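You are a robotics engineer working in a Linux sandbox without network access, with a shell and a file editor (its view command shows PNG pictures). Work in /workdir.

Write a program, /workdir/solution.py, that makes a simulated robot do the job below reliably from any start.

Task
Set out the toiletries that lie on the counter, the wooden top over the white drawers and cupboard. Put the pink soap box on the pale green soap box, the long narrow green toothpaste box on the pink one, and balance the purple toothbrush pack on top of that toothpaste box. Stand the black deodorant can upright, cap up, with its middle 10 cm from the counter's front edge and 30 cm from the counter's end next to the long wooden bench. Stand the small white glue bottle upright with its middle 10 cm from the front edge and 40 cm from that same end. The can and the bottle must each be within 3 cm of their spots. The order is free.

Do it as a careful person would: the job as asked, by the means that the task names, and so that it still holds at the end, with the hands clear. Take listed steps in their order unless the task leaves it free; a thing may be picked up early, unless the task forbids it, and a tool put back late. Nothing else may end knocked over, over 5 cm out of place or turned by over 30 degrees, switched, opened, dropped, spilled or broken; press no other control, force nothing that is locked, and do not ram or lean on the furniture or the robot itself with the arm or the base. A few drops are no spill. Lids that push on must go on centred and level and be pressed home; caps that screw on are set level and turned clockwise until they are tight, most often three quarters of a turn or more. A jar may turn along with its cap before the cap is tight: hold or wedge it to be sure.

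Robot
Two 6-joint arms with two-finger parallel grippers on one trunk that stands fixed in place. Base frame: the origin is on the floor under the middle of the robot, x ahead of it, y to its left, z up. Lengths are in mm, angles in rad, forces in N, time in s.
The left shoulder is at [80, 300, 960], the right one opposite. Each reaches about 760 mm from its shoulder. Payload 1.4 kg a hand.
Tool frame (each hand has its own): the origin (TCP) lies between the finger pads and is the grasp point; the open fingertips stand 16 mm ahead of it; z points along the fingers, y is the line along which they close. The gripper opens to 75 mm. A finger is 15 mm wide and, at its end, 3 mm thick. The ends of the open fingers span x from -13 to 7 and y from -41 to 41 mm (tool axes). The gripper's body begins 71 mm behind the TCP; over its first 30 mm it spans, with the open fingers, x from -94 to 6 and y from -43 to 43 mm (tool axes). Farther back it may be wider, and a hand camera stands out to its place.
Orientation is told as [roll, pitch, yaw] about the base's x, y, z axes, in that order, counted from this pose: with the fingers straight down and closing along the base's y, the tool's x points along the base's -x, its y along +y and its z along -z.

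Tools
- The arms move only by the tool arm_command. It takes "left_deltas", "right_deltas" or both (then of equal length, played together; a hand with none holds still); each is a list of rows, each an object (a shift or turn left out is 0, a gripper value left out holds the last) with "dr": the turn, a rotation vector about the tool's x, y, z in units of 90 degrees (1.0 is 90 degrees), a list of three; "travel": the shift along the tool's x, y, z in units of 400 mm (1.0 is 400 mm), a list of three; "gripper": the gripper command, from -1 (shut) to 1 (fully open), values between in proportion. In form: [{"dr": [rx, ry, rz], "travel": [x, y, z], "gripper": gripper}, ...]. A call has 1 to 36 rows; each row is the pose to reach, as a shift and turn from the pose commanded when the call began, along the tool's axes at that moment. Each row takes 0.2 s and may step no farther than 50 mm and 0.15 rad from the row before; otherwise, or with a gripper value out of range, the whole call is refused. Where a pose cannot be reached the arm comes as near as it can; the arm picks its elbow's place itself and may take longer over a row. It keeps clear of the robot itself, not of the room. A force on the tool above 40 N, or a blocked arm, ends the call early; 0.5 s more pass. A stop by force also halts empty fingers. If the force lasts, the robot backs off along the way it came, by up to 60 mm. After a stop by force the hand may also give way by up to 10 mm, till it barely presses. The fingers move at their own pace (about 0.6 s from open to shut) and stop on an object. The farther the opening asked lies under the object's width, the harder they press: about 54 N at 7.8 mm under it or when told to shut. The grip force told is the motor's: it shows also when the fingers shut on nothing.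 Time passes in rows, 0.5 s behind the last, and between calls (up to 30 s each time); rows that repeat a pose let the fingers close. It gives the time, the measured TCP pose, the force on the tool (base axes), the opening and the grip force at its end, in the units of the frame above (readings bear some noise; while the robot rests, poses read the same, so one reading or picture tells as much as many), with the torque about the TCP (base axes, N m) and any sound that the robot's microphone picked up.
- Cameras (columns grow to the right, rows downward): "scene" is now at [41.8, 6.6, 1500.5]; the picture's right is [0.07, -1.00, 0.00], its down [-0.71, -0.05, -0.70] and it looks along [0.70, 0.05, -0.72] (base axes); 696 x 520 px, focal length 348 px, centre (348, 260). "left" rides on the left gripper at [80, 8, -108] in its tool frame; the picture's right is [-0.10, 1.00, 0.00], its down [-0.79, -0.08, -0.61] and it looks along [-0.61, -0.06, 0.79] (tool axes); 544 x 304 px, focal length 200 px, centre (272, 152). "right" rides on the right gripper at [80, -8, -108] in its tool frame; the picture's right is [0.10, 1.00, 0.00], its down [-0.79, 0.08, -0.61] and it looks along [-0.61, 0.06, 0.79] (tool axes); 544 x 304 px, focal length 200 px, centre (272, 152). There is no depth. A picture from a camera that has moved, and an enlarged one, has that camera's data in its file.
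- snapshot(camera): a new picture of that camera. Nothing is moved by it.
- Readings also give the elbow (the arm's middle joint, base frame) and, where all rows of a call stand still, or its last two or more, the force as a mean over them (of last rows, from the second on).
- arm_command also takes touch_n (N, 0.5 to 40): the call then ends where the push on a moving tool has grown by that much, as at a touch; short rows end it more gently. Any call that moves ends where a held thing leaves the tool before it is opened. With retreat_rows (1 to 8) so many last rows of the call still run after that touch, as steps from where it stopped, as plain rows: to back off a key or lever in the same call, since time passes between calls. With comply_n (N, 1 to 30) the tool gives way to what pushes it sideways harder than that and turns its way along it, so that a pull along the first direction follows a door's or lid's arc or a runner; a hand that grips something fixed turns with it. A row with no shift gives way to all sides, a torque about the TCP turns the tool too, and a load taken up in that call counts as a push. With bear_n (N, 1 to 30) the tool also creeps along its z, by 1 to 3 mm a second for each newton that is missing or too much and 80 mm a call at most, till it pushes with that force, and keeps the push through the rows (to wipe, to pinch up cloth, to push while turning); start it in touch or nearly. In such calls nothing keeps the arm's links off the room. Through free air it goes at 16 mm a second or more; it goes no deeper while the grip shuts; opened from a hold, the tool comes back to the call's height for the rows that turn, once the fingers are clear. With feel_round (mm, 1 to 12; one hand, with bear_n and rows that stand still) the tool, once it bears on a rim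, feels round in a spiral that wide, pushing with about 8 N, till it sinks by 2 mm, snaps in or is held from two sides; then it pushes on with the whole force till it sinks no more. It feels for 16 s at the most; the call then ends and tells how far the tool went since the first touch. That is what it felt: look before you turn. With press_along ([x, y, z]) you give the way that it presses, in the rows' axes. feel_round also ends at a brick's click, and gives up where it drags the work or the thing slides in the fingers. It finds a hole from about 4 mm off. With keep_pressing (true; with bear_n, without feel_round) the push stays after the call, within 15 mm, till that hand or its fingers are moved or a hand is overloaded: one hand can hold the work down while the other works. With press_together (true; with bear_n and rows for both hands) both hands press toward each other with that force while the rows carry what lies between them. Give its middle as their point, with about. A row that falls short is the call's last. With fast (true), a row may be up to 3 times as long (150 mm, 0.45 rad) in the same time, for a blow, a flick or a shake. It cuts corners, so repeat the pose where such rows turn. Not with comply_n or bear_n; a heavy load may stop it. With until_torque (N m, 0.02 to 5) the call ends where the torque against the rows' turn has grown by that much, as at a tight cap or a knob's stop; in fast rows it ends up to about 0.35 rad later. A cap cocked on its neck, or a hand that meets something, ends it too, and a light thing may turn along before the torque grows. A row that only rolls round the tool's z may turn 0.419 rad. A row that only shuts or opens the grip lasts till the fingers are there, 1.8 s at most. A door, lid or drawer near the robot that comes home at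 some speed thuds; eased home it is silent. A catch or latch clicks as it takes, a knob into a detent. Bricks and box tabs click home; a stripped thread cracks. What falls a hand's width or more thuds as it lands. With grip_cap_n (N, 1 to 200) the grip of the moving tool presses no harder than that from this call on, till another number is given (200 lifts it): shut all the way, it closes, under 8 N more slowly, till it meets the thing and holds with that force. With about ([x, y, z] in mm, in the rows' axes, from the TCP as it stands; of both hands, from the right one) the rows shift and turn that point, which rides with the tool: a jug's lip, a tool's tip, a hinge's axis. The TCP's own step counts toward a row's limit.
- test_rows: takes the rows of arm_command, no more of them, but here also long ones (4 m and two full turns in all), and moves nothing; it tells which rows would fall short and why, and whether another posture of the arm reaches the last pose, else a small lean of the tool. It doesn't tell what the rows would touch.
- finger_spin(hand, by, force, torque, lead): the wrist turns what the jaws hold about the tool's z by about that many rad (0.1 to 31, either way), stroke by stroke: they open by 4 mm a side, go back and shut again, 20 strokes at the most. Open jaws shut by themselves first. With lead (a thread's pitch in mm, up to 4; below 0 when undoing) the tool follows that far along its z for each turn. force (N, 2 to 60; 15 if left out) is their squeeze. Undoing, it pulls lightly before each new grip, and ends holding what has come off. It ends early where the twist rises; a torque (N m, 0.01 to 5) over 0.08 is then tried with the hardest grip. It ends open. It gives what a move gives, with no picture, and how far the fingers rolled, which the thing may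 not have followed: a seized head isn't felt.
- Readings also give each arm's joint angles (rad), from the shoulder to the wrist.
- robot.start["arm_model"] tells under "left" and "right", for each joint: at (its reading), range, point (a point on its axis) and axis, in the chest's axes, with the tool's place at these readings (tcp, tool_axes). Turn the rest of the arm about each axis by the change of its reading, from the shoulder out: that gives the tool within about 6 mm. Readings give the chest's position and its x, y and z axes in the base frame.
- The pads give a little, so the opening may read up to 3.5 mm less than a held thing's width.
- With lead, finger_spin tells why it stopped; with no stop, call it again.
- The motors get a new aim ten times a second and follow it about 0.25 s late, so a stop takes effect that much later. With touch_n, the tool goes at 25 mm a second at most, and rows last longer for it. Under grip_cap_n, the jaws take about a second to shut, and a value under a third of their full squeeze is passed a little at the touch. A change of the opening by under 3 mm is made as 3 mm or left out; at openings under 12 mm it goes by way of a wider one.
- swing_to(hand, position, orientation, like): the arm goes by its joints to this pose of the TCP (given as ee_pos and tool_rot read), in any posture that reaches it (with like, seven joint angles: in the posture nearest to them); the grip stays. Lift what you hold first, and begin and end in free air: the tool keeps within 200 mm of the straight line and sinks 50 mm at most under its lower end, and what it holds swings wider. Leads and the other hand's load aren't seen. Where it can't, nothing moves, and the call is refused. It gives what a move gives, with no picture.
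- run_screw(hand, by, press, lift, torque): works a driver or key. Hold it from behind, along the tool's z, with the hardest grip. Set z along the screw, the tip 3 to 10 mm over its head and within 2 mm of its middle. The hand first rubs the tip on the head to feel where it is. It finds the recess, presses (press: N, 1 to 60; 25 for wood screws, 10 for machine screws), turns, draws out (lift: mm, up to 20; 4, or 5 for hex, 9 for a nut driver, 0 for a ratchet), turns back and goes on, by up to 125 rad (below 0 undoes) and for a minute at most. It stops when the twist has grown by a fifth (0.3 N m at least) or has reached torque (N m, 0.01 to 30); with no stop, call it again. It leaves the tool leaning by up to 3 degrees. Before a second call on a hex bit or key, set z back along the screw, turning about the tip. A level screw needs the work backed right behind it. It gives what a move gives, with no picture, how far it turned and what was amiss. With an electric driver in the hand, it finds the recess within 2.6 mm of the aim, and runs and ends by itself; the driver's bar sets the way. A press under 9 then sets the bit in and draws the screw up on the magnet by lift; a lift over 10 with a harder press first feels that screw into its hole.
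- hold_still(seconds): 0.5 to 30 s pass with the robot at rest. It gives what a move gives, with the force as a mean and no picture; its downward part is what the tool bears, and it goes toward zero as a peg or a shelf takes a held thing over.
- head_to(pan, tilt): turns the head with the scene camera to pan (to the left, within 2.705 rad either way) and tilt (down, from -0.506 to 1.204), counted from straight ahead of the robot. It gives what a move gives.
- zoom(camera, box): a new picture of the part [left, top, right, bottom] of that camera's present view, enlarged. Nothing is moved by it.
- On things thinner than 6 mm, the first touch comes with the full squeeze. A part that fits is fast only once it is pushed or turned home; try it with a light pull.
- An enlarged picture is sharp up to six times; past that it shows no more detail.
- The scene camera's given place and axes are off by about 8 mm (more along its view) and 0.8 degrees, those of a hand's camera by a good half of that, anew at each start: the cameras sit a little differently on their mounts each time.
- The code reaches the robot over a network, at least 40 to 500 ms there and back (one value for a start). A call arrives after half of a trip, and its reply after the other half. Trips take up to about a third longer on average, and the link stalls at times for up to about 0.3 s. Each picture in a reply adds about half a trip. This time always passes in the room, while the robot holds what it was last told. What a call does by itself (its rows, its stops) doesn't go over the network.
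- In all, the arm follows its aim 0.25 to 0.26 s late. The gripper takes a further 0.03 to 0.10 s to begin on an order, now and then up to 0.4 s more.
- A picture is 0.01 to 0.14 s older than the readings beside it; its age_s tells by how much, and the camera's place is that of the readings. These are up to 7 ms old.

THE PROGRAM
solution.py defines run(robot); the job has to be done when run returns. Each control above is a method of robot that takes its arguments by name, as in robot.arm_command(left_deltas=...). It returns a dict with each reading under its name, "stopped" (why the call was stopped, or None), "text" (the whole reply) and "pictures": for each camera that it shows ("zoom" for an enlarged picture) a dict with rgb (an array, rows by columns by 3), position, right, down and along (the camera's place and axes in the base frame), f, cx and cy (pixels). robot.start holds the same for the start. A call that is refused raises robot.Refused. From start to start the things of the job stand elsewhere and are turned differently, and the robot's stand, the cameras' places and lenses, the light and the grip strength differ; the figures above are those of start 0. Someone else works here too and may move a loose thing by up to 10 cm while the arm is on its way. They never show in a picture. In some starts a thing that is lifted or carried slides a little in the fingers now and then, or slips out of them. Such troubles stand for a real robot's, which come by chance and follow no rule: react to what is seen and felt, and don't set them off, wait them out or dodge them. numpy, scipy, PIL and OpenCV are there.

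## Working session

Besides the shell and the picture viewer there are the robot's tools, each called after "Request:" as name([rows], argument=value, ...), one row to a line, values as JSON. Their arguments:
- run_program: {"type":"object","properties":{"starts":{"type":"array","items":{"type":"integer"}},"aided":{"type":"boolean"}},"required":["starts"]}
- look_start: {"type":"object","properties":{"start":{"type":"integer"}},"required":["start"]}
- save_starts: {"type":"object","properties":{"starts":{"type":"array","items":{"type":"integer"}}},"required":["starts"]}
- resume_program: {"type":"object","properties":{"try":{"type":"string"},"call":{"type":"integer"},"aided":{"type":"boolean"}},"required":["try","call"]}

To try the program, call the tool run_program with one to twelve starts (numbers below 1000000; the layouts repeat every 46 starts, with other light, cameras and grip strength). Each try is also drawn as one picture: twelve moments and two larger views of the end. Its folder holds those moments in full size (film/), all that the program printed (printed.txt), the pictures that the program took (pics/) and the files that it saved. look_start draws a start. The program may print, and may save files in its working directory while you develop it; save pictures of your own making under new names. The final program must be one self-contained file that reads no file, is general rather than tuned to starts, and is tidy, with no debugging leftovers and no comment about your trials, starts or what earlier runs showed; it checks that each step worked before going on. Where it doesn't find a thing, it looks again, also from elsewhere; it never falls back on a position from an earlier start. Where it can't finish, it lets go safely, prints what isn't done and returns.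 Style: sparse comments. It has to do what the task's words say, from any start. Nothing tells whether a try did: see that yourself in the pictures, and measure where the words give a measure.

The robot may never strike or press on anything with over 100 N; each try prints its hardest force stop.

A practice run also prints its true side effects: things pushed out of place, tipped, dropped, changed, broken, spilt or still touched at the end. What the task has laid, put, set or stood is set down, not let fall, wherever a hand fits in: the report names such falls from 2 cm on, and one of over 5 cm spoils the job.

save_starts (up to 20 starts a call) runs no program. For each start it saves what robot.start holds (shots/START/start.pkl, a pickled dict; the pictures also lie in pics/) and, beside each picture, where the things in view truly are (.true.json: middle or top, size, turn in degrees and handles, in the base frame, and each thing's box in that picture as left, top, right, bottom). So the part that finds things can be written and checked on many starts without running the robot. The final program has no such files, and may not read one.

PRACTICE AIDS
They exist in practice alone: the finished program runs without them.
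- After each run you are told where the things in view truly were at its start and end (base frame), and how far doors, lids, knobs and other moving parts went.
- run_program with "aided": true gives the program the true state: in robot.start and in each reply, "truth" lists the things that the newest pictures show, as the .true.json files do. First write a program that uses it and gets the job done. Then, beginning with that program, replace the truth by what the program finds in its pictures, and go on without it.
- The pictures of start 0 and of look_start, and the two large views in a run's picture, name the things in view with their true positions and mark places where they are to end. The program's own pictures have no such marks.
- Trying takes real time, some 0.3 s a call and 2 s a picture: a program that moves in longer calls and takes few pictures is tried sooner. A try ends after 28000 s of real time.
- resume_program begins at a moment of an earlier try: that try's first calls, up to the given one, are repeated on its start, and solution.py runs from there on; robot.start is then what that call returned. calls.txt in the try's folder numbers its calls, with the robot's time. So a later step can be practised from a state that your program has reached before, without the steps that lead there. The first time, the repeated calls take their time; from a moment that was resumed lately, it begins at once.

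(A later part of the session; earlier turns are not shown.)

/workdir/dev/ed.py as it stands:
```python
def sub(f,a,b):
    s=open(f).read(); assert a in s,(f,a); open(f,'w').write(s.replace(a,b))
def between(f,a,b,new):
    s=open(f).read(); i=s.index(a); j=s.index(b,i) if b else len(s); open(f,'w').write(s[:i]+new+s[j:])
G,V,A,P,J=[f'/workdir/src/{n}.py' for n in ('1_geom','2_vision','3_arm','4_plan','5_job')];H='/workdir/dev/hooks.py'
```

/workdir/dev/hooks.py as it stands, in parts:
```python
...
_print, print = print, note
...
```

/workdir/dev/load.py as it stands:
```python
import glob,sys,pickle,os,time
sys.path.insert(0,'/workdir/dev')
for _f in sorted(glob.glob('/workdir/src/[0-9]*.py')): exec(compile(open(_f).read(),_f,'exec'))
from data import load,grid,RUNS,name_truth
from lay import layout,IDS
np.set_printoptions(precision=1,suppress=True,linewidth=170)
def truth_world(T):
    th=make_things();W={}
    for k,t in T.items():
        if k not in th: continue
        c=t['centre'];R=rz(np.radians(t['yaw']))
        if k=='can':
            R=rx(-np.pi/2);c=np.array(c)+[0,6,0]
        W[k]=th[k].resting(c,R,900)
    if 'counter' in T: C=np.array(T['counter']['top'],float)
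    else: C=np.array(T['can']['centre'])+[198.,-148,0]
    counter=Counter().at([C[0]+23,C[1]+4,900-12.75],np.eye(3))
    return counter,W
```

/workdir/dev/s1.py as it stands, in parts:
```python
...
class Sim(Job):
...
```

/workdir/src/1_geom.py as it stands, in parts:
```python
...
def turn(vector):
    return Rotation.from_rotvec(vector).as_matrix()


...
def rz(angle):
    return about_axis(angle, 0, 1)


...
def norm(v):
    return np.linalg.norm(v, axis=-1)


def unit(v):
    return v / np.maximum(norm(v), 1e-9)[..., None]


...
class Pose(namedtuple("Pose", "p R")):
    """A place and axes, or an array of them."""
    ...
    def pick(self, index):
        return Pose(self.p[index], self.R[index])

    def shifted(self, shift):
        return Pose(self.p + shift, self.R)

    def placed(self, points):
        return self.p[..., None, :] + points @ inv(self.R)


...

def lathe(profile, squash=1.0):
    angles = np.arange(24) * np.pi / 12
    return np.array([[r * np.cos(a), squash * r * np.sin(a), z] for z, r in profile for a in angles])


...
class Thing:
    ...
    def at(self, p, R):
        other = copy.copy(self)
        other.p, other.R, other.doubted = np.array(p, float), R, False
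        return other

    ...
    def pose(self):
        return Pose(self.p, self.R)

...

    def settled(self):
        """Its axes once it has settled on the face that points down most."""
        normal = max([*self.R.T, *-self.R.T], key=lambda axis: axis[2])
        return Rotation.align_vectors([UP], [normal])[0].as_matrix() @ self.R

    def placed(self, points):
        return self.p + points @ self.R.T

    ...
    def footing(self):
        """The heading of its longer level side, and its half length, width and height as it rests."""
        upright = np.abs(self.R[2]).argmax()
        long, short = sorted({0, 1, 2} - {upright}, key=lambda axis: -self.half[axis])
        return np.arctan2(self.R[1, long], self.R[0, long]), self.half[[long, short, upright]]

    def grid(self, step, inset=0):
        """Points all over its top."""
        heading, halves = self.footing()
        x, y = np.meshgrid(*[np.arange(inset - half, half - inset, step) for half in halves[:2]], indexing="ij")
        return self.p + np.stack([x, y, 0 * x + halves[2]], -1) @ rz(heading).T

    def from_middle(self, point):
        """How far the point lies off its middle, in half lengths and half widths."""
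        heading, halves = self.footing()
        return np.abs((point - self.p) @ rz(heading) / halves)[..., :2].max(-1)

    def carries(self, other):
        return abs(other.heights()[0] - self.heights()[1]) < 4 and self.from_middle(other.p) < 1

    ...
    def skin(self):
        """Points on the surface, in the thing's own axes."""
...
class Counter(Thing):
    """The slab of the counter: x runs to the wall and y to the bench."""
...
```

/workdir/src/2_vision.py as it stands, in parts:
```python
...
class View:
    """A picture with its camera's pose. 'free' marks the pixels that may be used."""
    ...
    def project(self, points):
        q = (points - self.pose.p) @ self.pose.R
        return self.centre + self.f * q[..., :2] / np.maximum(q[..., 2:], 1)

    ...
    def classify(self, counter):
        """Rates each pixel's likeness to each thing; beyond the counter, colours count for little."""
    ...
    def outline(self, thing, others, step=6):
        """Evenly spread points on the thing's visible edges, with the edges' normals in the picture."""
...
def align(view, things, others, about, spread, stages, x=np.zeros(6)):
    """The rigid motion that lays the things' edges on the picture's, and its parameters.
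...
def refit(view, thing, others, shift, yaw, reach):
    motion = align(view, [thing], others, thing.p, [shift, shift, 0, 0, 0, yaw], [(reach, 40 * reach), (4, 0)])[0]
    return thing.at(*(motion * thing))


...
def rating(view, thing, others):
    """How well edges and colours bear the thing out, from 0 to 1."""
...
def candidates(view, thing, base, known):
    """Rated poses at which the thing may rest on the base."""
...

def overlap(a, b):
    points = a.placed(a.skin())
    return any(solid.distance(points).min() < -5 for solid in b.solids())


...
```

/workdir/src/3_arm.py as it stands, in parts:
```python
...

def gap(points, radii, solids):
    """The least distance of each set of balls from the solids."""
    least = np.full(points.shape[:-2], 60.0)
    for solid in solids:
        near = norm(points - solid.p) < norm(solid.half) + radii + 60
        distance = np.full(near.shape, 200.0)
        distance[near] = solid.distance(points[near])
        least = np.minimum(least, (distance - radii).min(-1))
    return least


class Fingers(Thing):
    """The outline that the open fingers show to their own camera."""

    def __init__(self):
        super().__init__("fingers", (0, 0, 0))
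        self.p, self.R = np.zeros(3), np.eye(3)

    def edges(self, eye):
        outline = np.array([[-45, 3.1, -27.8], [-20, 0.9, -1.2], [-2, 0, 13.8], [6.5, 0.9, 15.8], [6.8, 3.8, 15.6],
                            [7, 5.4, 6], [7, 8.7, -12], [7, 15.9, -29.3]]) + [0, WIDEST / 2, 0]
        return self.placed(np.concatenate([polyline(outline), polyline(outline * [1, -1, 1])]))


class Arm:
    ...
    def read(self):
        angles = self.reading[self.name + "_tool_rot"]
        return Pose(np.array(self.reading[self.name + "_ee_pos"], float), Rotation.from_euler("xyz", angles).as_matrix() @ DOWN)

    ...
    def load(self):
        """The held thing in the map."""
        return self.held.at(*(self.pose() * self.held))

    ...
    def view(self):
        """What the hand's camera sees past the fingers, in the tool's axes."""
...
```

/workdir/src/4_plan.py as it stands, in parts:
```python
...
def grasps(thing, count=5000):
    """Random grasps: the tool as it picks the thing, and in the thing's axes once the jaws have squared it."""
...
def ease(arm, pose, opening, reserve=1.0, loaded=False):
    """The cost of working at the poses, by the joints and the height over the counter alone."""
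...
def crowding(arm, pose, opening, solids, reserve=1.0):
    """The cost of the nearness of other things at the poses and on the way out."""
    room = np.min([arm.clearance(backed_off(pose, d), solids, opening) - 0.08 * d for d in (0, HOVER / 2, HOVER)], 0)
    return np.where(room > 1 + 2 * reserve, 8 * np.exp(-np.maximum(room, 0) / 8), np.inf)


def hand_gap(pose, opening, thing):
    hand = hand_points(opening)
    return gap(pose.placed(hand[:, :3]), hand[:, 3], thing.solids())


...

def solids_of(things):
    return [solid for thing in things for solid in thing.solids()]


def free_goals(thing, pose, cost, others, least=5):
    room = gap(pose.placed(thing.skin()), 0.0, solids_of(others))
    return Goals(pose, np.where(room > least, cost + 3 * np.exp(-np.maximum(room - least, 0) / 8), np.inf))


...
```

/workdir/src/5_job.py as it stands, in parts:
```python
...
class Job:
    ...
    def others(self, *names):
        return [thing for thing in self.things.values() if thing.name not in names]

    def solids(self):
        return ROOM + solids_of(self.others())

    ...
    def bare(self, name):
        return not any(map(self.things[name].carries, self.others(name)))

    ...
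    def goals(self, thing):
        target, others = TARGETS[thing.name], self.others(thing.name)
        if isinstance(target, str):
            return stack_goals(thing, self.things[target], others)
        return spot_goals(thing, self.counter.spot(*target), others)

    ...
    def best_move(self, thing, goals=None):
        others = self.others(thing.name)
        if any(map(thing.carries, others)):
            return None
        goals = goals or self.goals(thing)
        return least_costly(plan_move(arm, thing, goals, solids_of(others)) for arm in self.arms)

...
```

Request:
run_program(starts=[0,1,3,5,6,8])

```text
start 0: the program ran to its end; ended at 289 s after 96 calls; force stops 0; side effects: none; picture: runs/025_start0/film.png
truly, at the start (base frame, mm): soap box middle [396.0, 73.0, 915.0], turned -149.0 degrees; soap box middle [374.0, -86.0, 915.0], turned 117.0 degrees; toothpaste box middle [414.0, -310.0, 917.0], turned -173.0 degrees; toothbrush pack middle [628.0, -185.0, 907.0], turned 71.0 degrees; deodorant can middle [420.0, 278.0, 924.0], turned 180.0 degrees; counter top [618.0, 130.0, 900.0], turned 90.0 degrees; glue bottle middle [553.0, 174.0, 944.0], turned 120.0 degrees; deodorant cap middle [420.0, 328.0, 924.0], turned 180.0 degrees; orange juice bottle middle [530.0, 460.0, 1016.0], turned -100.0 degrees; glue cap middle [553.0, 174.0, 993.0], turned 120.0 degrees; drink can middle [490.0, 560.0, 957.0], turned -100.0 degrees; top drawer unit drawer middle [577.0, 430.0, 781.0], slid to 0.0 (shut 0.0, open 475.0)
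truly, at the end (base frame, mm): soap box middle [437.0, -66.0, 930.0], turned 113.0 degrees; soap box middle [373.0, -86.0, 915.0], turned 117.0 degrees; toothpaste box middle [414.0, -310.0, 917.0], turned -173.0 degrees; toothbrush pack middle [628.0, -185.0, 907.0], turned 71.0 degrees; deodorant can middle [420.0, 278.0, 924.0], turned 180.0 degrees; counter top [618.0, 130.0, 900.0], turned 90.0 degrees; glue bottle middle [553.0, 174.0, 944.0], turned 120.0 degrees; drink can middle [490.0, 560.0, 957.0], turned -100.0 degrees; deodorant cap middle [420.0, 328.0, 924.0], turned 180.0 degrees; lid middle [530.0, 460.0, 1129.0], turned -100.0 degrees; orange juice bottle middle [530.0, 460.0, 1016.0], turned -100.0 degrees
truly, parts that move: top drawer unit drawer slides from 0 (shut) to 475 (open) mm: 0 at the start, 0 to 0 on the way, 0 at the end; left stock cupboard door turns from 0 (shut) to 108 (open) degrees: 0 at the start, 0 to 0 on the way, 0 at the end; second drawer unit drawer slides from 0 (shut) to 475 (open) mm: 0 at the start, 0 to 0 on the way, 0 at the end
pink [33:DROP pink] >pink [47:the pink soap box is not where it was seen] >pink [54:the pink soap box is not where it was seen] >pink [61:the pink soap box is not where it was seen] >pink [68:the pink soap box is not where it was seen] >pink [75:the pink soap box is not where it was seen] >pink [82:the pink soap box is not where it was seen] >pink [89:the pink soap box is not where it was seen] [96:Stopped, as there is no way forward. Not in place: pink soap box, toothpaste box, toothbrush pack] real 364

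start 1: the program ran to its end; ended at 456 s after 260 calls; force stops 0; side effects: toothpaste tipped; picture: runs/025_start1/film.png
truly, at the start (base frame, mm): soap box middle [457.0, 60.0, 915.0], turned -154.0 degrees; soap box middle [489.0, -106.0, 915.0], turned -81.0 degrees; toothpaste box middle [507.0, -308.0, 917.0], turned -68.0 degrees; toothbrush pack middle [716.0, -249.0, 907.0], turned -51.0 degrees; deodorant can middle [470.0, 278.0, 924.0], turned 180.0 degrees; counter top [668.0, 130.0, 900.0], turned 90.0 degrees; glue bottle middle [573.0, 226.0, 944.0], turned -97.0 degrees; deodorant cap middle [470.0, 328.0, 924.0], turned 180.0 degrees; glue cap middle [573.0, 226.0, 993.0], turned -97.0 degrees; orange juice bottle middle [580.0, 460.0, 1016.0], turned -100.0 degrees; drink can middle [540.0, 560.0, 957.0], turned -100.0 degrees; top drawer unit drawer middle [627.0, 430.0, 781.0], slid to 0.0 (shut 0.0, open 475.0); right stock cupboard door middle [427.0, -219.0, 511.0], turned to 0.0 degrees (shut 0.0, open 108.0); lid middle [580.0, 460.0, 1129.0], turned -100.0 degrees; second drawer unit drawer middle [627.0, 430.0, 637.0], slid to 0.0 (shut 0.0, open 475.0)
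truly, at the end (base frame, mm): soap box middle [491.0, -104.0, 946.0], turned 99.0 degrees; soap box middle [489.0, -106.0, 915.0], turned -81.0 degrees; toothpaste box middle [492.0, -103.0, 982.0], turned 77.0 degrees; toothbrush pack middle [494.0, -99.0, 1009.0], turned 77.0 degrees; deodorant can middle [470.0, 278.0, 924.0], turned 180.0 degrees; counter top [668.0, 130.0, 900.0], turned 90.0 degrees; glue bottle middle [573.0, 226.0, 944.0], turned -97.0 degrees; deodorant cap middle [470.0, 328.0, 924.0], turned 180.0 degrees; drink can middle [540.0, 560.0, 957.0], turned -100.0 degrees; lid middle [580.0, 460.0, 1129.0], turned -100.0 degrees; orange juice bottle middle [580.0, 460.0, 1016.0], turned -100.0 degrees
truly, parts that move: top drawer unit drawer slides from 0 (shut) to 475 (open) mm: 0 at the start, 0 to 0 on the way, 0 at the end; right stock cupboard door turns from 0 (shut) to 108 (open) degrees: 0 at the start, 0 to 0 on the way, 0 at the end; second drawer unit drawer slides from 0 (shut) to 475 (open) mm: 0 at the start, 0 to 0 on the way, 0 at the end; light switch rocker turns from -7 (shut) to 7 (open) degrees: 7 at the start, 7 to 7 on the way, 7 at the end; left stock cupboard door turns from 0 (shut) to 108 (open) degrees: 0 at the start, 0 to 0 on the way, 0 at the end
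>pack pink [48:STOP stopped in row 7 (left hand): the held thing left the tool; the commanded pose is now the measured one] [48:stopped in row 7 (left hand): the held thing left the tool; the commanded pose is now the measured one] [51:the pink soap box slipped out] pink [72:STOP stopped in row 5 (left hand): the held thing left the tool; the commanded pose is now the measured one] [72:stopped in row 5 (left hand): the held thing left the tool; the commanded pose is now the measured one] [75:the pink soap box slipped out] pink [95:STOP stopped in row 8 (left hand): the held thing left the tool; the commanded pose is now the measured one] [95:stopped in row 8 (left hand): the held thing left the tool; the commanded pose is now the measured one] pink paste [147:DROP paste] paste [160:the toothpaste box is not where it was seen] paste [169:the toothpaste box is not where it was seen] paste pack [226:DROP pack] pack [260:All toiletries are set out.] real 559

start 3: the program ran to its end; ended at 394 s after 152 calls; force stops 0; side effects: none; picture: runs/025_start3/film.png
truly, at the start (base frame, mm): soap box middle [505.0, 63.0, 915.0], turned 6.0 degrees; soap box middle [529.0, -182.0, 915.0], turned 126.0 degrees; toothpaste box middle [499.0, -388.0, 917.0], turned 4.0 degrees; toothbrush pack middle [701.0, -117.0, 907.0], turned 136.0 degrees; deodorant can middle [520.0, 228.0, 924.0], turned 180.0 degrees; counter top [718.0, 80.0, 900.0], turned 90.0 degrees; glue bottle middle [659.0, 124.0, 944.0], turned 49.0 degrees; deodorant cap middle [520.0, 278.0, 924.0], turned 180.0 degrees; orange juice bottle middle [630.0, 410.0, 1016.0], turned -100.0 degrees; drink can middle [590.0, 510.0, 957.0], turned -100.0 degrees; top drawer unit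 drawer middle [677.0, 380.0, 781.0], slid to 0.0 (shut 0.0, open 475.0); glue cap middle [659.0, 124.0, 993.0], turned 49.0 degrees; lid middle [630.0, 410.0, 1129.0], turned -100.0 degrees; second drawer unit drawer middle [677.0, 380.0, 637.0], slid to 0.0 (shut 0.0, open 475.0); right stock cupboard door middle [477.0, -269.0, 511.0], turned to 0.0 degrees (shut 0.0, open 108.0)
truly, at the end (base frame, mm): soap box middle [607.0, -178.0, 935.0], turned -6.0 degrees; soap box middle [528.0, -183.0, 915.0], turned 126.0 degrees; toothpaste box middle [499.0, -388.0, 917.0], turned 4.0 degrees; toothbrush pack middle [681.0, -138.0, 907.0], turned 148.0 degrees; deodorant can middle [520.0, 228.0, 924.0], turned 180.0 degrees; counter top [718.0, 80.0, 900.0], turned 90.0 degrees; glue bottle middle [659.0, 124.0, 944.0], turned 49.0 degrees; drink can middle [590.0, 510.0, 957.0], turned -100.0 degrees
truly, parts that move: top drawer unit drawer slides from 0 (shut) to 475 (open) mm: 0 at the start, 0 to 0 on the way, 0 at the end; second drawer unit drawer slides from 0 (shut) to 475 (open) mm: 0 at the start, 0 to 0 on the way, 0 at the end; right stock cupboard door turns from 0 (shut) to 108 (open) degrees: 0 at the start, 0 to 0 on the way, 0 at the end; left stock cupboard door turns from 0 (shut) to 108 (open) degrees: 0 at the start, 0 to 0 on the way, 0 at the end
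>pack pink [53:DROP pink] pink [62:the pink soap box is not where it was seen] pink [69:the pink soap box is not where it was seen] pink [76:the pink soap box is not where it was seen] pink [83:the pink soap box is not where it was seen] pink [90:the pink soap box is not where it was seen] pink [97:the pink soap box is not where it was seen] pink [104:the pink soap box is not where it was seen] pink [111:the pink soap box is not where it was seen] pink [118:the pink soap box is not where it was seen] pink [129:the pink soap box is not where it was seen] pink [140:the pink soap box is not where it was seen] pink [148:the pink soap box is not where it was seen] [152:Stopped, as too many steps went wrong. Not in place: pink soap box, toothpaste box, toothbrush pack] real 455

start 5: the program ran to its end; ended at 195 s after 62 calls; force stops 0; side effects: none; picture: runs/025_start5/film.png
truly, at the start (base frame, mm): soap box middle [435.0, 0.0, 915.0], turned 5.0 degrees; soap box middle [458.0, -224.0, 915.0], turned 109.0 degrees; toothpaste box middle [556.0, -187.0, 917.0], turned -90.0 degrees; toothbrush pack middle [668.0, -80.0, 907.0], turned -96.0 degrees; deodorant can middle [470.0, 278.0, 924.0], turned 180.0 degrees; counter top [668.0, 130.0, 900.0], turned 90.0 degrees; glue bottle middle [594.0, 143.0, 944.0], turned 75.0 degrees; deodorant cap middle [470.0, 328.0, 924.0], turned 180.0 degrees; orange juice bottle middle [580.0, 460.0, 1016.0], turned -100.0 degrees; glue cap middle [594.0, 143.0, 993.0], turned 74.0 degrees; drink can middle [540.0, 560.0, 957.0], turned -100.0 degrees; top drawer unit drawer middle [627.0, 430.0, 781.0], slid to 0.0 (shut 0.0, open 475.0); lid middle [580.0, 460.0, 1129.0], turned -100.0 degrees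; right stock cupboard door middle [427.0, -219.0, 511.0], turned to 0.0 degrees (shut 0.0, open 108.0); second drawer unit drawer middle [627.0, 430.0, 637.0], slid to 0.0 (shut 0.0, open 475.0)
truly, at the end (base frame, mm): soap box middle [477.0, -184.0, 946.0], turned -60.0 degrees; soap box middle [458.0, -225.0, 915.0], turned 109.0 degrees; toothpaste box middle [555.0, -188.0, 917.0], turned -89.0 degrees; toothbrush pack middle [587.0, -102.0, 907.0], turned -63.0 degrees; deodorant can middle [470.0, 278.0, 924.0], turned 180.0 degrees; counter top [668.0, 130.0, 900.0], turned 90.0 degrees; glue bottle middle [594.0, 143.0, 944.0], turned 75.0 degrees; deodorant cap middle [470.0, 328.0, 924.0], turned 180.0 degrees; drink can middle [540.0, 560.0, 957.0], turned -100.0 degrees; lid middle [580.0, 460.0, 1129.0], turned -100.0 degrees; orange juice bottle middle [580.0, 460.0, 1016.0], turned -100.0 degrees
truly, parts that move: top drawer unit drawer slides from 0 (shut) to 475 (open) mm: 0 at the start, 0 to 0 on the way, 0 at the end; right stock cupboard door turns from 0 (shut) to 108 (open) degrees: 0 at the start, 0 to 0 on the way, 0 at the end; second drawer unit drawer slides from 0 (shut) to 475 (open) mm: 0 at the start, 0 to 0 on the way, 0 at the end; left stock cupboard door turns from 0 (shut) to 108 (open) degrees: 0 at the start, 0 to 0 on the way, 0 at the end
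>pack pink [53:DROP pink] [62:Stopped, as there is no way forward. Not in place: pink soap box, toothpaste box, toothbrush pack] real 300

start 6: the program ran to its end; ended at 504 s after 253 calls; force stops 0; side effects: toothpaste tipped; picture: runs/025_start6/film.png
truly, at the start (base frame, mm): soap box middle [418.0, 35.0, 915.0], turned -69.0 degrees; soap box middle [414.0, -103.0, 915.0], turned 116.0 degrees; toothpaste box middle [412.0, -322.0, 917.0], turned 65.0 degrees; toothbrush pack middle [620.0, -167.0, 907.0], turned 127.0 degrees; deodorant can middle [421.0, 228.0, 924.0], turned 180.0 degrees; counter top [618.0, 80.0, 900.0], turned 90.0 degrees; glue bottle middle [536.0, 104.0, 944.0], turned -54.0 degrees; glue cap middle [536.0, 104.0, 993.0], turned -54.0 degrees; orange juice bottle middle [530.0, 410.0, 1016.0], turned -100.0 degrees; top drawer unit drawer middle [577.0, 380.0, 781.0], slid to 0.0 (shut 0.0, open 475.0); drink can middle [490.0, 510.0, 957.0], turned -100.0 degrees; lid middle [530.0, 410.0, 1129.0], turned -100.0 degrees; right stock cupboard door middle [377.0, -269.0, 511.0], turned to 0.0 degrees (shut 0.0, open 108.0); second drawer unit drawer middle [577.0, 380.0, 637.0], slid to 0.0 (shut 0.0, open 475.0); left stock cupboard door middle [377.0, 29.0, 511.0], turned to 0.0 degrees (shut 0.0, open 108.0)
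truly, at the end (base frame, mm): soap box middle [414.0, -103.0, 946.0], turned -63.0 degrees; soap box middle [414.0, -103.0, 915.0], turned 116.0 degrees; toothpaste box middle [414.0, -100.0, 982.0], turned 89.0 degrees; toothbrush pack middle [413.0, -103.0, 1009.0], turned 90.0 degrees; deodorant can middle [420.0, 228.0, 924.0], turned 180.0 degrees; counter top [618.0, 80.0, 900.0], turned 90.0 degrees; glue bottle middle [536.0, 104.0, 944.0], turned -54.0 degrees; drink can middle [490.0, 510.0, 957.0], turned -100.0 degrees; deodorant cap middle [420.0, 278.0, 924.0], turned 180.0 degrees; lid middle [530.0, 410.0, 1129.0], turned -100.0 degrees; orange juice bottle middle [530.0, 410.0, 1016.0], turned -100.0 degrees
truly, parts that move: top drawer unit drawer slides from 0 (shut) to 475 (open) mm: 0 at the start, 0 to 0 on the way, 0 at the end; right stock cupboard door turns from 0 (shut) to 108 (open) degrees: 0 at the start, 0 to 0 on the way, 0 at the end; second drawer unit drawer slides from 0 (shut) to 475 (open) mm: 0 at the start, 0 to 0 on the way, 0 at the end; left stock cupboard door turns from 0 (shut) to 108 (open) degrees: 0 at the start, 0 to 0 on the way, 0 at the end
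pink [37:DROP pink] >pink [47:the pink soap box is not where it was seen] pink paste [102:DROP paste] paste [115:the glue bottle is not where it was seen] paste [135:the grip on the toothpaste box is wrong] paste [151:the grip on the toothpaste box is wrong] paste [161:the toothpaste box is not where it was seen] paste pack [214:DROP pack] pack [253:All toiletries are set out.] real 576

start 8: the program ran to its end; ended at 427 s after 157 calls; force stops 0; side effects: none; picture: runs/025_start8/film.png
truly, at the start (base frame, mm): soap box middle [488.0, -42.0, 915.0], turned -95.0 degrees; soap box middle [422.0, -209.0, 915.0], turned 84.0 degrees; toothpaste box middle [501.0, -186.0, 917.0], turned 82.0 degrees; toothbrush pack middle [632.0, -158.0, 907.0], turned -106.0 degrees; deodorant can middle [470.0, 278.0, 924.0], turned 180.0 degrees; counter top [668.0, 130.0, 900.0], turned 90.0 degrees; glue bottle middle [600.0, 310.0, 944.0], turned -10.0 degrees; deodorant cap middle [470.0, 328.0, 924.0], turned 180.0 degrees; glue cap middle [600.0, 310.0, 993.0], turned -10.0 degrees; orange juice bottle middle [580.0, 460.0, 1016.0], turned -100.0 degrees; drink can middle [540.0, 560.0, 957.0], turned -100.0 degrees; top drawer unit drawer middle [627.0, 430.0, 781.0], slid to 0.0 (shut 0.0, open 475.0); right stock cupboard door middle [427.0, -219.0, 511.0], turned to 0.0 degrees (shut 0.0, open 108.0); lid middle [580.0, 460.0, 1129.0], turned -100.0 degrees; second drawer unit drawer middle [627.0, 430.0, 637.0], slid to 0.0 (shut 0.0, open 475.0)
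truly, at the end (base frame, mm): soap box middle [459.0, -123.0, 933.0], turned -118.0 degrees; soap box middle [422.0, -209.0, 915.0], turned 84.0 degrees; toothpaste box middle [530.0, -194.0, 917.0], turned 66.0 degrees; toothbrush pack middle [681.0, -180.0, 907.0], turned -125.0 degrees; deodorant can middle [470.0, 278.0, 924.0], turned 180.0 degrees; counter top [668.0, 130.0, 900.0], turned 90.0 degrees; glue bottle middle [600.0, 310.0, 944.0], turned -10.0 degrees; deodorant cap middle [470.0, 328.0, 924.0], turned 180.0 degrees; drink can middle [540.0, 560.0, 957.0], turned -100.0 degrees; lid middle [580.0, 460.0, 1129.0], turned -100.0 degrees; orange juice bottle middle [580.0, 460.0, 1016.0], turned -100.0 degrees
truly, parts that move: top drawer unit drawer slides from 0 (shut) to 475 (open) mm: 0 at the start, 0 to 0 on the way, 0 at the end; right stock cupboard door turns from 0 (shut) to 108 (open) degrees: 0 at the start, 0 to 0 on the way, 0 at the end; second drawer unit drawer slides from 0 (shut) to 475 (open) mm: 0 at the start, 0 to 0 on the way, 0 at the end; left stock cupboard door turns from 0 (shut) to 108 (open) degrees: 0 at the start, 0 to 0 on the way, 0 at the end; light switch rocker turns from -7 (shut) to 7 (open) degrees: 7 at the start, 7 to 7 on the way, 7 at the end
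>paste pink [49:DROP pink] pink [58:the pink soap box is not where it was seen] >pack [71:the pink soap box is not where it was seen] pink [79:the pink soap box is not where it was seen] >pack pink [104:the pink soap box is not where it was seen] pink [111:the pink soap box is not where it was seen] pink [118:the pink soap box is not where it was seen] pink [125:the pink soap box is not where it was seen] pink [132:the pink soap box is not where it was seen] pink [139:the pink soap box is not where it was seen] pink [146:the pink soap box is not where it was seen] pink [153:the pink soap box is not where it was seen] [157:Stopped, as too many steps went wrong. Not in place: pink soap box, toothpaste box, toothbrush pack] real 484
```

```bash
cd /workdir && sed -n '8,42p' runs/025_start1/notes.txt | cut -c1-190; tail -5 runs/025_start5/notes.txt | cut -c1-200; python - <<'E'
import pickle,cv2,numpy as np,glob
ims=[]
for d,n in (('0',33),('3',53),('5',53),('8',49),('6',37),('1',147),('6',102),('1',226),('6',214)):
    f=[f for f in sorted(glob.glob(f'runs/025_start{d}/s[0-9]*.pkl')) if int(f[-7:-4])>n][0];S=pickle.load(open(f,'rb'));p=S['pic']
    P,R=S['pose'];q=(S['after'].get('green',S['before'].get('green'))[0]-P)@R;u,v=(p['cx']+p['f']*q[0]/q[2],p['cy']+p['f']*q[1]/q[2])
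    im=cv2.resize(cv2.getRectSubPix(np.ascontiguousarray(p['rgb']),(220,150),(u,v-25)),None,fx=2,fy=2,interpolation=cv2.INTER_CUBIC);cv2.putText(im,f[9:],(2,14),0,.5,(255,0,0));ims.append(im)
cv2.imwrite('/tmp/m.jpg',np.vstack([np.hstack(ims[i:i+3]) for i in (0,3,6)])[...,::-1])
E
```

```text
[28] look r d [-0.1  1.5 -1.   0.1  0.1 -0.1] counter:1.00/55 pack:1.00/37
[31]   glide 45 x 1 left [1.  1.7 5.2] F [ 2.1 -0.4 -2.8]
[36] survey juice:0.57 drink:0.61 glue:0.79 can:0.81 paste:0.84 green:0.91 pink:0.79 pack:0.84[-6.9 -7.1  0. ]  
[36] FETCH pink left cost 6.3 tilt 49 lean 0 q [-42  28  89  38 -44 -57] [-7.8  0.   6.3]
[40] look l d [11.7  9.6 -4.9  1.4  1.3  0.5] counter:0.99/120 glue:0.94/9 can:0.93/40 green:0.99/75 pink:1.00/77
[43] look l d [ 0.2  0.6 -1.   0.1  0.1  0.1] counter:0.99/157 glue:1.00/6 can:0.91/40 green:0.99/76 pink:0.99/73
[46] look l d [ 0.8 -0.6  0.8 -0.1 -0.   0.1] counter:0.86/152 can:0.91/43 green:0.97/70 pink:0.96/63
[47]   grip 63.2 17.2
[48] STOP stopped in row 7 (left hand): the held thing left the tool; the commanded pose is now the measured one
[48] Trying again: stopped in row 7 (left hand): the held thing left the tool; the commanded pose is now the measured one
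[49]   grip 11.8 0.1
[51]   grip 0.0 0.0
[51] Trying again: the pink soap box slipped out
[52]   grip 0.0 0.1
[57] survey juice:0.57 drink:0.60 glue:0.75 can:0.83 paste:0.84 green:0.93 pink:0.79[6.7 4.2 0. ] pack:0.87  
[57] FETCH pink left cost 6.1 tilt 49 lean 0 q [-46  24  94  38 -45 -61] [-5.4  0.   6.2]
[61] look l d [-0.9 -0.1  0.2  0.2 -0.2 -0.3] counter:0.98/158 glue:1.00/9 can:0.91/37 green:1.00/85 pink:0.96/70
[64]   glide 26 x 3 left [ 1.8 -0.1  2.4] F [ 1.   1.5 -2.3]
[65] look l d [ 0.7  0.6 -0.7 -0.1  0.2  0.1] counter:0.98/194 glue:1.00/3 can:0.95/38 green:1.00/80 pink:1.00/74
[68]   glide 36 x 3 left [ 0.2 -0.2  2. ] F [-1.9  4.  -2.2]
[69] look l d [ 1.7 -0.4  0.  -0.  -0.1  0.4] counter:0.88/179 can:0.93/39 green:0.85/54 pink:0.91/47
[70]   grip 63.2 17.0
[71]   glide 60 x 1 left [ 3.  -1.5  6.7] F [-0.9  3.4 -4.1]
[72] STOP stopped in row 5 (left hand): the held thing left the tool; the commanded pose is now the measured one
[72] Trying again: stopped in row 5 (left hand): the held thing left the tool; the commanded pose is now the measured one
[73]   grip 11.5 0.0
[75]   grip 0.0 0.0
[75] Trying again: the pink soap box slipped out
[76]   grip 0.0 0.2
[82] survey juice:0.57 drink:0.61 glue:0.79 can:0.81 paste:0.84 green:0.93 pink:0.69[-14.1  18.1   0. ] pack:0.87  
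[82] FETCH pink left cost 6.1 tilt 49 lean -0 q [-51  22  96  38 -45 -62] [-9.2  0.   6.4]
[86] look l d [-1.3  0.8  0.3  0.3 -0.2 -0.3] counter:0.99/192 glue:1.00/9 can:0.93/36 green:1.00/87 pink:0.99/69 pack:1.00/14
[89]   glide 24 x 3 left [ 1.  -1.6  0.8] F [-0.4  0.4 -2.9]
[90] look l d [ 0.6  0.2 -0.3 -0.   0.1  0.1] counter:0.95/209 glue:1.00/5 can:0.97/37 green:1.00/97 pink:1.00/72 pack:0.88/4
[93] look l d [ 1.4 -2.   0.1 -0.1 -0.3  0.4] counter:0.93/164 glue:1.00/1 can:1.00/40 green:0.90/66 pink:0.91/46
[54]   grip 0.0 0.1
[58] survey juice:0.58 drink:0.59 glue:0.91 can:0.87 paste:0.75 green:0.54 pink:0.63[11.8 -6.2  0. ] pack:0.90  
[59] survey juice:0.59 drink:0.59 glue:0.91 can:0.87 paste:0.76 green:0.52 pink:0.65 pack:0.90  
[60] survey juice:0.59 drink:0.58 glue:0.91 can:0.87 paste:0.76 green:0.53 pink:0.65 pack:0.90  
[62] Stopped, as there is no way forward. Not in place: pink soap box, toothpaste box, toothbrush pack
```

View /tmp/m.jpg

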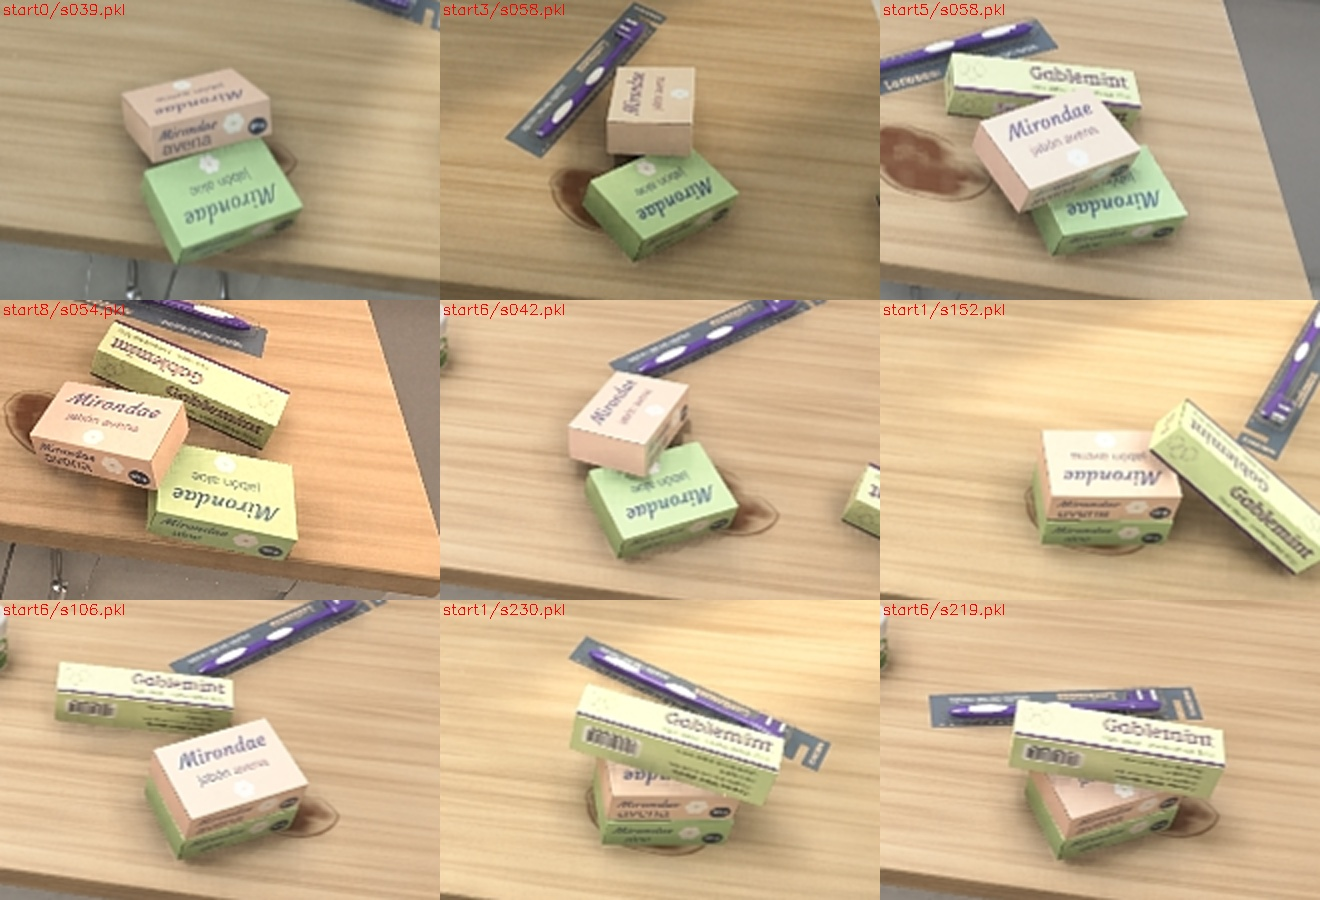

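```bash
cd /workdir && export OMP_NUM_THREADS=1 OPENBLAS_NUM_THREADS=1; cat > dev/z4.py <<'E'
exec(open('/workdir/dev/s1.py').read().split("def one")[0])
def scene(d,n,key='after'):
    f=[f for f in sorted(glob.glob(f'/workdir/runs/{d}/s[0-9]*.pkl')) if int(f[-7:-4])>n][0];S=pickle.load(open(f,'rb'))
    s=Sim(0,0);s.counter=Counter().at(*S['counter']);s.things={k:s.models[k].at(v[0],v[1]) for k,v in S[key].items()}
    v=View(S['pic']);v.pose=Pose(*S['pose']);v.free=S['free'];v.classify(s.counter)
    return s,v,S
if __name__=='__main__':
    s,v,S=scene('025_start5',53)
    for k,t in s.things.items(): print(k,t.p,np.degrees(t.footing()[0]).round())
    t=s.things['pink'];print(s.things['green'].carries(t),s.things['green'].from_middle(t.p),s.best_move(t),np.isfinite(s.goals(t).cost).sum())
    o=grasps(t)
    for a in s.arms:
        c=o.cost+ease(a,o.pick,75);ok=np.flatnonzero(np.isfinite(c));print(a.name,len(ok),np.isfinite(crowding(a,o.pick.pick(ok),75,solids_of(s.others('pink')))).sum(),(hand_gap(o.pick.pick(ok),75,t)>1).sum())
        for k in ('green','paste'): print(k,np.isfinite(crowding(a,o.pick.pick(ok),75,s.things[k].solids())).sum())
E
python dev/z4.py
```

```text
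juice [ 577.9  458.2 1018.5] 4.0
drink [533.5 553.2 957.5] -0.0
glue [589.3 141.6 954. ] 72.0
can [466.9 284.2 924.5] 89.0
paste [ 546.7 -188.8  917. ] 91.0
green [ 450.7 -224.9  915.5] 109.0
pink [ 491.4 -194.9  915.5] -60.0
pack [ 579.7 -103.1  907.5] 116.0
False 1.5058229810392971 None 48
left 181 0 181
green 0
paste 71
right 567 0 567
green 0
paste 60
```

```bash
cd /workdir && export OMP_NUM_THREADS=1 OPENBLAS_NUM_THREADS=1; cp -r src /tmp/src_025; python - <<'E'
exec(open('/workdir/dev/ed.py').read())
sub(G,'''    def settled(self):''','''    def leans(self):
        return np.abs(self.R[2]).max() < 0.9999

    def settled(self):''')
sub(G,'''def lathe(profile''','''def gap(points, radii, solids):
    """The least distance of each set of balls from the solids."""
    least = np.full(points.shape[:-2], 60.0)
    for solid in solids:
        near = norm(points - solid.p) < norm(solid.half) + radii + 60
        distance = np.full(near.shape, 200.0)
        distance[near] = solid.distance(points[near])
        least = np.minimum(least, (distance - radii).min(-1))
    return least


def solids_of(things):
    return [solid for thing in things for solid in thing.solids()]


def lathe(profile''')
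between(A,'def gap(points','class Fingers','')
between(P,'def solids_of(things)','def free_goals','')
sub(V,'''    motion = align(view, [thing], others, thing.p, [shift, shift, 0, 0, 0, yaw], [(reach, 40 * reach), (4, 0)])[0]
    return thing.at(*(motion * thing))''','''    spread = [shift, shift, shift, yaw, yaw, yaw] if thing.leans() else [shift, shift, 0, 0, 0, yaw]
    return thing.at(*(align(view, [thing], others, thing.p, spread, [(reach, 40 * reach), (4, 0)])[0] * thing))''')
sub(V,'''def overlap(a, b):''','''def landed(view, thing, solids):
    """The thing moved along the line of sight to where it just touches the solids."""
    shifts = np.arange(-70, 71, 2)[:, None] * unit(thing.p - view.pose.p)
    free = gap(thing.pose().shifted(shifts).placed(thing.skin()), 0.0, solids) > 0
    return thing.at(thing.p + min(shifts[:-1][free[:-1] & ~free[1:]], key=norm, default=0), thing.R)


def leanings(view, flat, counter, known):
    """Rated poses at which what seems to lie flat may really lean on other things."""
    solids, found = solids_of([counter, *known]), []
    for heading, tilt in product(flat.footing()[0] + np.arange(8) * np.pi / 4, (0.25, 0.55)):
        guess = flat.at(flat.p, turn(tilt * rz(heading)[:, 0]) @ flat.R)
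        for shift, swing, reach in ((7, 0.15, 14), (3, 0.08, 7)):
            guess = refit(view, landed(view, guess, solids), known, shift, swing, reach)
        guess = landed(view, guess, solids)
        touched = sum(gap(guess.placed(guess.skin()), 0.0, thing.solids()) < 7 for thing in [counter, *known])
        if touched > 1 and np.abs(guess.R[2]).max() < 0.993:
            found.append((rating(view, guess, known), guess))
    return found


def overlap(a, b):''')
E
cat > dev/z5.py <<'E'
exec(open('/workdir/dev/z4.py').read().split("if __name__")[0])
ims=[]
for d,n,k in (('0',33,'pink'),('3',53,'pink'),('5',53,'pink'),('8',49,'pink'),('6',37,'pink'),('1',147,'paste'),('6',102,'paste'),('1',226,'pack'),('6',214,'pack')):
    s,v,S=scene('025_start'+d,n);others=s.others(k);t0=time.time()
    C=[(a,g,b.name) for b in [s.counter]+[b for b in others if type(b) is Thing and s.bare(b.name)] for a,g in candidates(v,s.models[k],b,others)];C.sort(key=lambda c:-c[0])
    print(d,k,'flat',[(round(a,2),round(rating(v,g,others),2),b,g.p.round()) for a,g,b in C[:3]])
    L=sorted([x for c in C[:2] for x in leanings(v,c[1],s.counter,others)],key=lambda c:-c[0])
    print('   lean',[(round(a,2),g.p.round(),int(np.degrees(np.arccos(np.abs(g.R[2]).max())))) for a,g in L[:4]],'%.1f'%(time.time()-t0))
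    g=L[0][1] if L else C[0][1];u=v.project(g.p);im=cv2.resize(cv2.getRectSubPix(np.ascontiguousarray(S['pic']['rgb']),(220,150),tuple(u)),None,fx=2,fy=2,interpolation=cv2.INTER_CUBIC)
    for w in (v.project(v.outline(g,others,3)[0])-u)*2+[219.5,149.5]: cv2.circle(im,tuple(w.round().astype(int).tolist()),1,(255,0,0) if L else (0,0,255),-1)
    ims.append(im)
grid(ims,3,'/tmp/m.jpg')
E
python dev/z5.py 2>&1 | sed 's/np.float64//g;s/array//g'
```

```text
0 pink flat [((0.32), (0.44), 'counter', ([431., -72., 916.])), ((0.27), (0.39), 'green', ([402., -69., 946.])), ((0.26), (0.38), 'green', ([402., -69., 946.]))]
   lean [((0.84), ([421., -68., 932.]), 31), ((0.84), ([421., -68., 931.]), 31), ((0.8), ([422., -68., 930.]), 31), ((0.74), ([421., -68., 932.]), 30)] 1.2
3 pink flat [((0.23), (0.33), 'counter', ([ 625., -155.,  916.])), ((0.13), (0.29), 'counter', ([ 573., -151.,  948.])), ((0.13), (0.29), 'counter', ([ 573., -151.,  948.]))]
   lean [((0.47), ([ 597., -148.,  942.]), 14), ((0.46), ([ 591., -144.,  941.]), 9), ((0.46), ([ 591., -143.,  940.]), 8), ((0.42), ([ 597., -149.,  942.]), 13)] 1.5
5 pink flat [((0.23), (0.51), 'green', ([ 479., -202.,  946.])), ((0.18), (0.32), 'counter', ([ 476., -165.,  916.])), ((0.16), (0.29), 'green', ([ 455., -157.,  946.]))]
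   lean [((0.53), ([ 479., -191.,  951.]), 34), ((0.42), ([ 482., -166.,  919.]), 32), ((0.35), ([ 467., -160.,  939.]), 32), ((0.28), ([ 453., -158.,  945.]), 25)] 1.3
8 pink flat [((0.31), (0.47), 'counter', ([ 479., -127.,  916.])), ((0.2), (0.27), 'counter', ([ 477., -117.,  916.])), ((0.2), (0.42), 'counter', ([ 464., -112.,  932.]))]
   lean [((0.82), ([ 465., -121.,  934.]), 22), ((0.62), ([ 459., -118.,  952.]), 34), ((0.52), ([ 462., -115.,  935.]), 27), ((0.5), ([ 463., -114.,  933.]), 23)] 1.2
6 pink flat [((0.16), (0.39), 'counter', ([505., -83., 948.])), ((0.16), (0.24), 'counter', ([524., -80., 916.])), ((0.14), (0.33), 'green', ([468., -67., 963.]))]
   lean [((0.47), ([477., -86., 959.]), 30), ((0.41), ([496., -83., 957.]), 14), ((0.34), ([504., -69., 938.]), 37), ((0.34), ([487., -84., 960.]), 25)] 1.1
1 paste flat [((0.39), (0.48), 'counter', ([ 517., -219.,  917.])), ((0.39), (0.48), 'counter', ([ 517., -218.,  917.])), ((0.37), (0.45), 'counter', ([ 517., -218.,  917.]))]
   lean [((0.85), ([ 510., -209.,  934.]), 23), ((0.83), ([ 509., -209.,  934.]), 23), ((0.83), ([ 510., -209.,  934.]), 23), ((0.72), ([ 505., -203.,  941.]), 40)] 1.4
6 paste flat [((0.71), (0.88), 'counter', ([517., -38., 917.])), ((0.63), (0.76), 'counter', ([516., -38., 917.])), ((0.45), (0.85), 'counter', ([514., -38., 920.]))]
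   lean [((0.87), ([504., -38., 933.]), 16), ((0.72), ([502., -38., 934.]), 23), ((0.72), ([502., -38., 934.]), 23), ((0.53), ([483., -39., 949.]), 25)] 1.2
1 pack flat [((0.55), (0.8), 'counter', ([ 622., -142.,  908.])), ((0.54), (0.8), 'counter', ([ 622., -142.,  908.])), ((0.53), (0.81), 'counter', ([ 622., -142.,  908.]))]
   lean [((0.2), ([ 574., -127.,  953.]), 30)] 1.6
6 pack flat [((0.6), (0.87), 'counter', ([527., -77., 908.])), ((0.6), (0.87), 'counter', ([527., -77., 908.])), ((0.6), (0.87), 'counter', ([527., -77., 908.]))]
   lean [((0.46), ([489., -75., 945.]), 29), ((0.45), ([489., -75., 945.]), 29), ((0.27), ([491., -71., 952.]), 27)] 1.8
```

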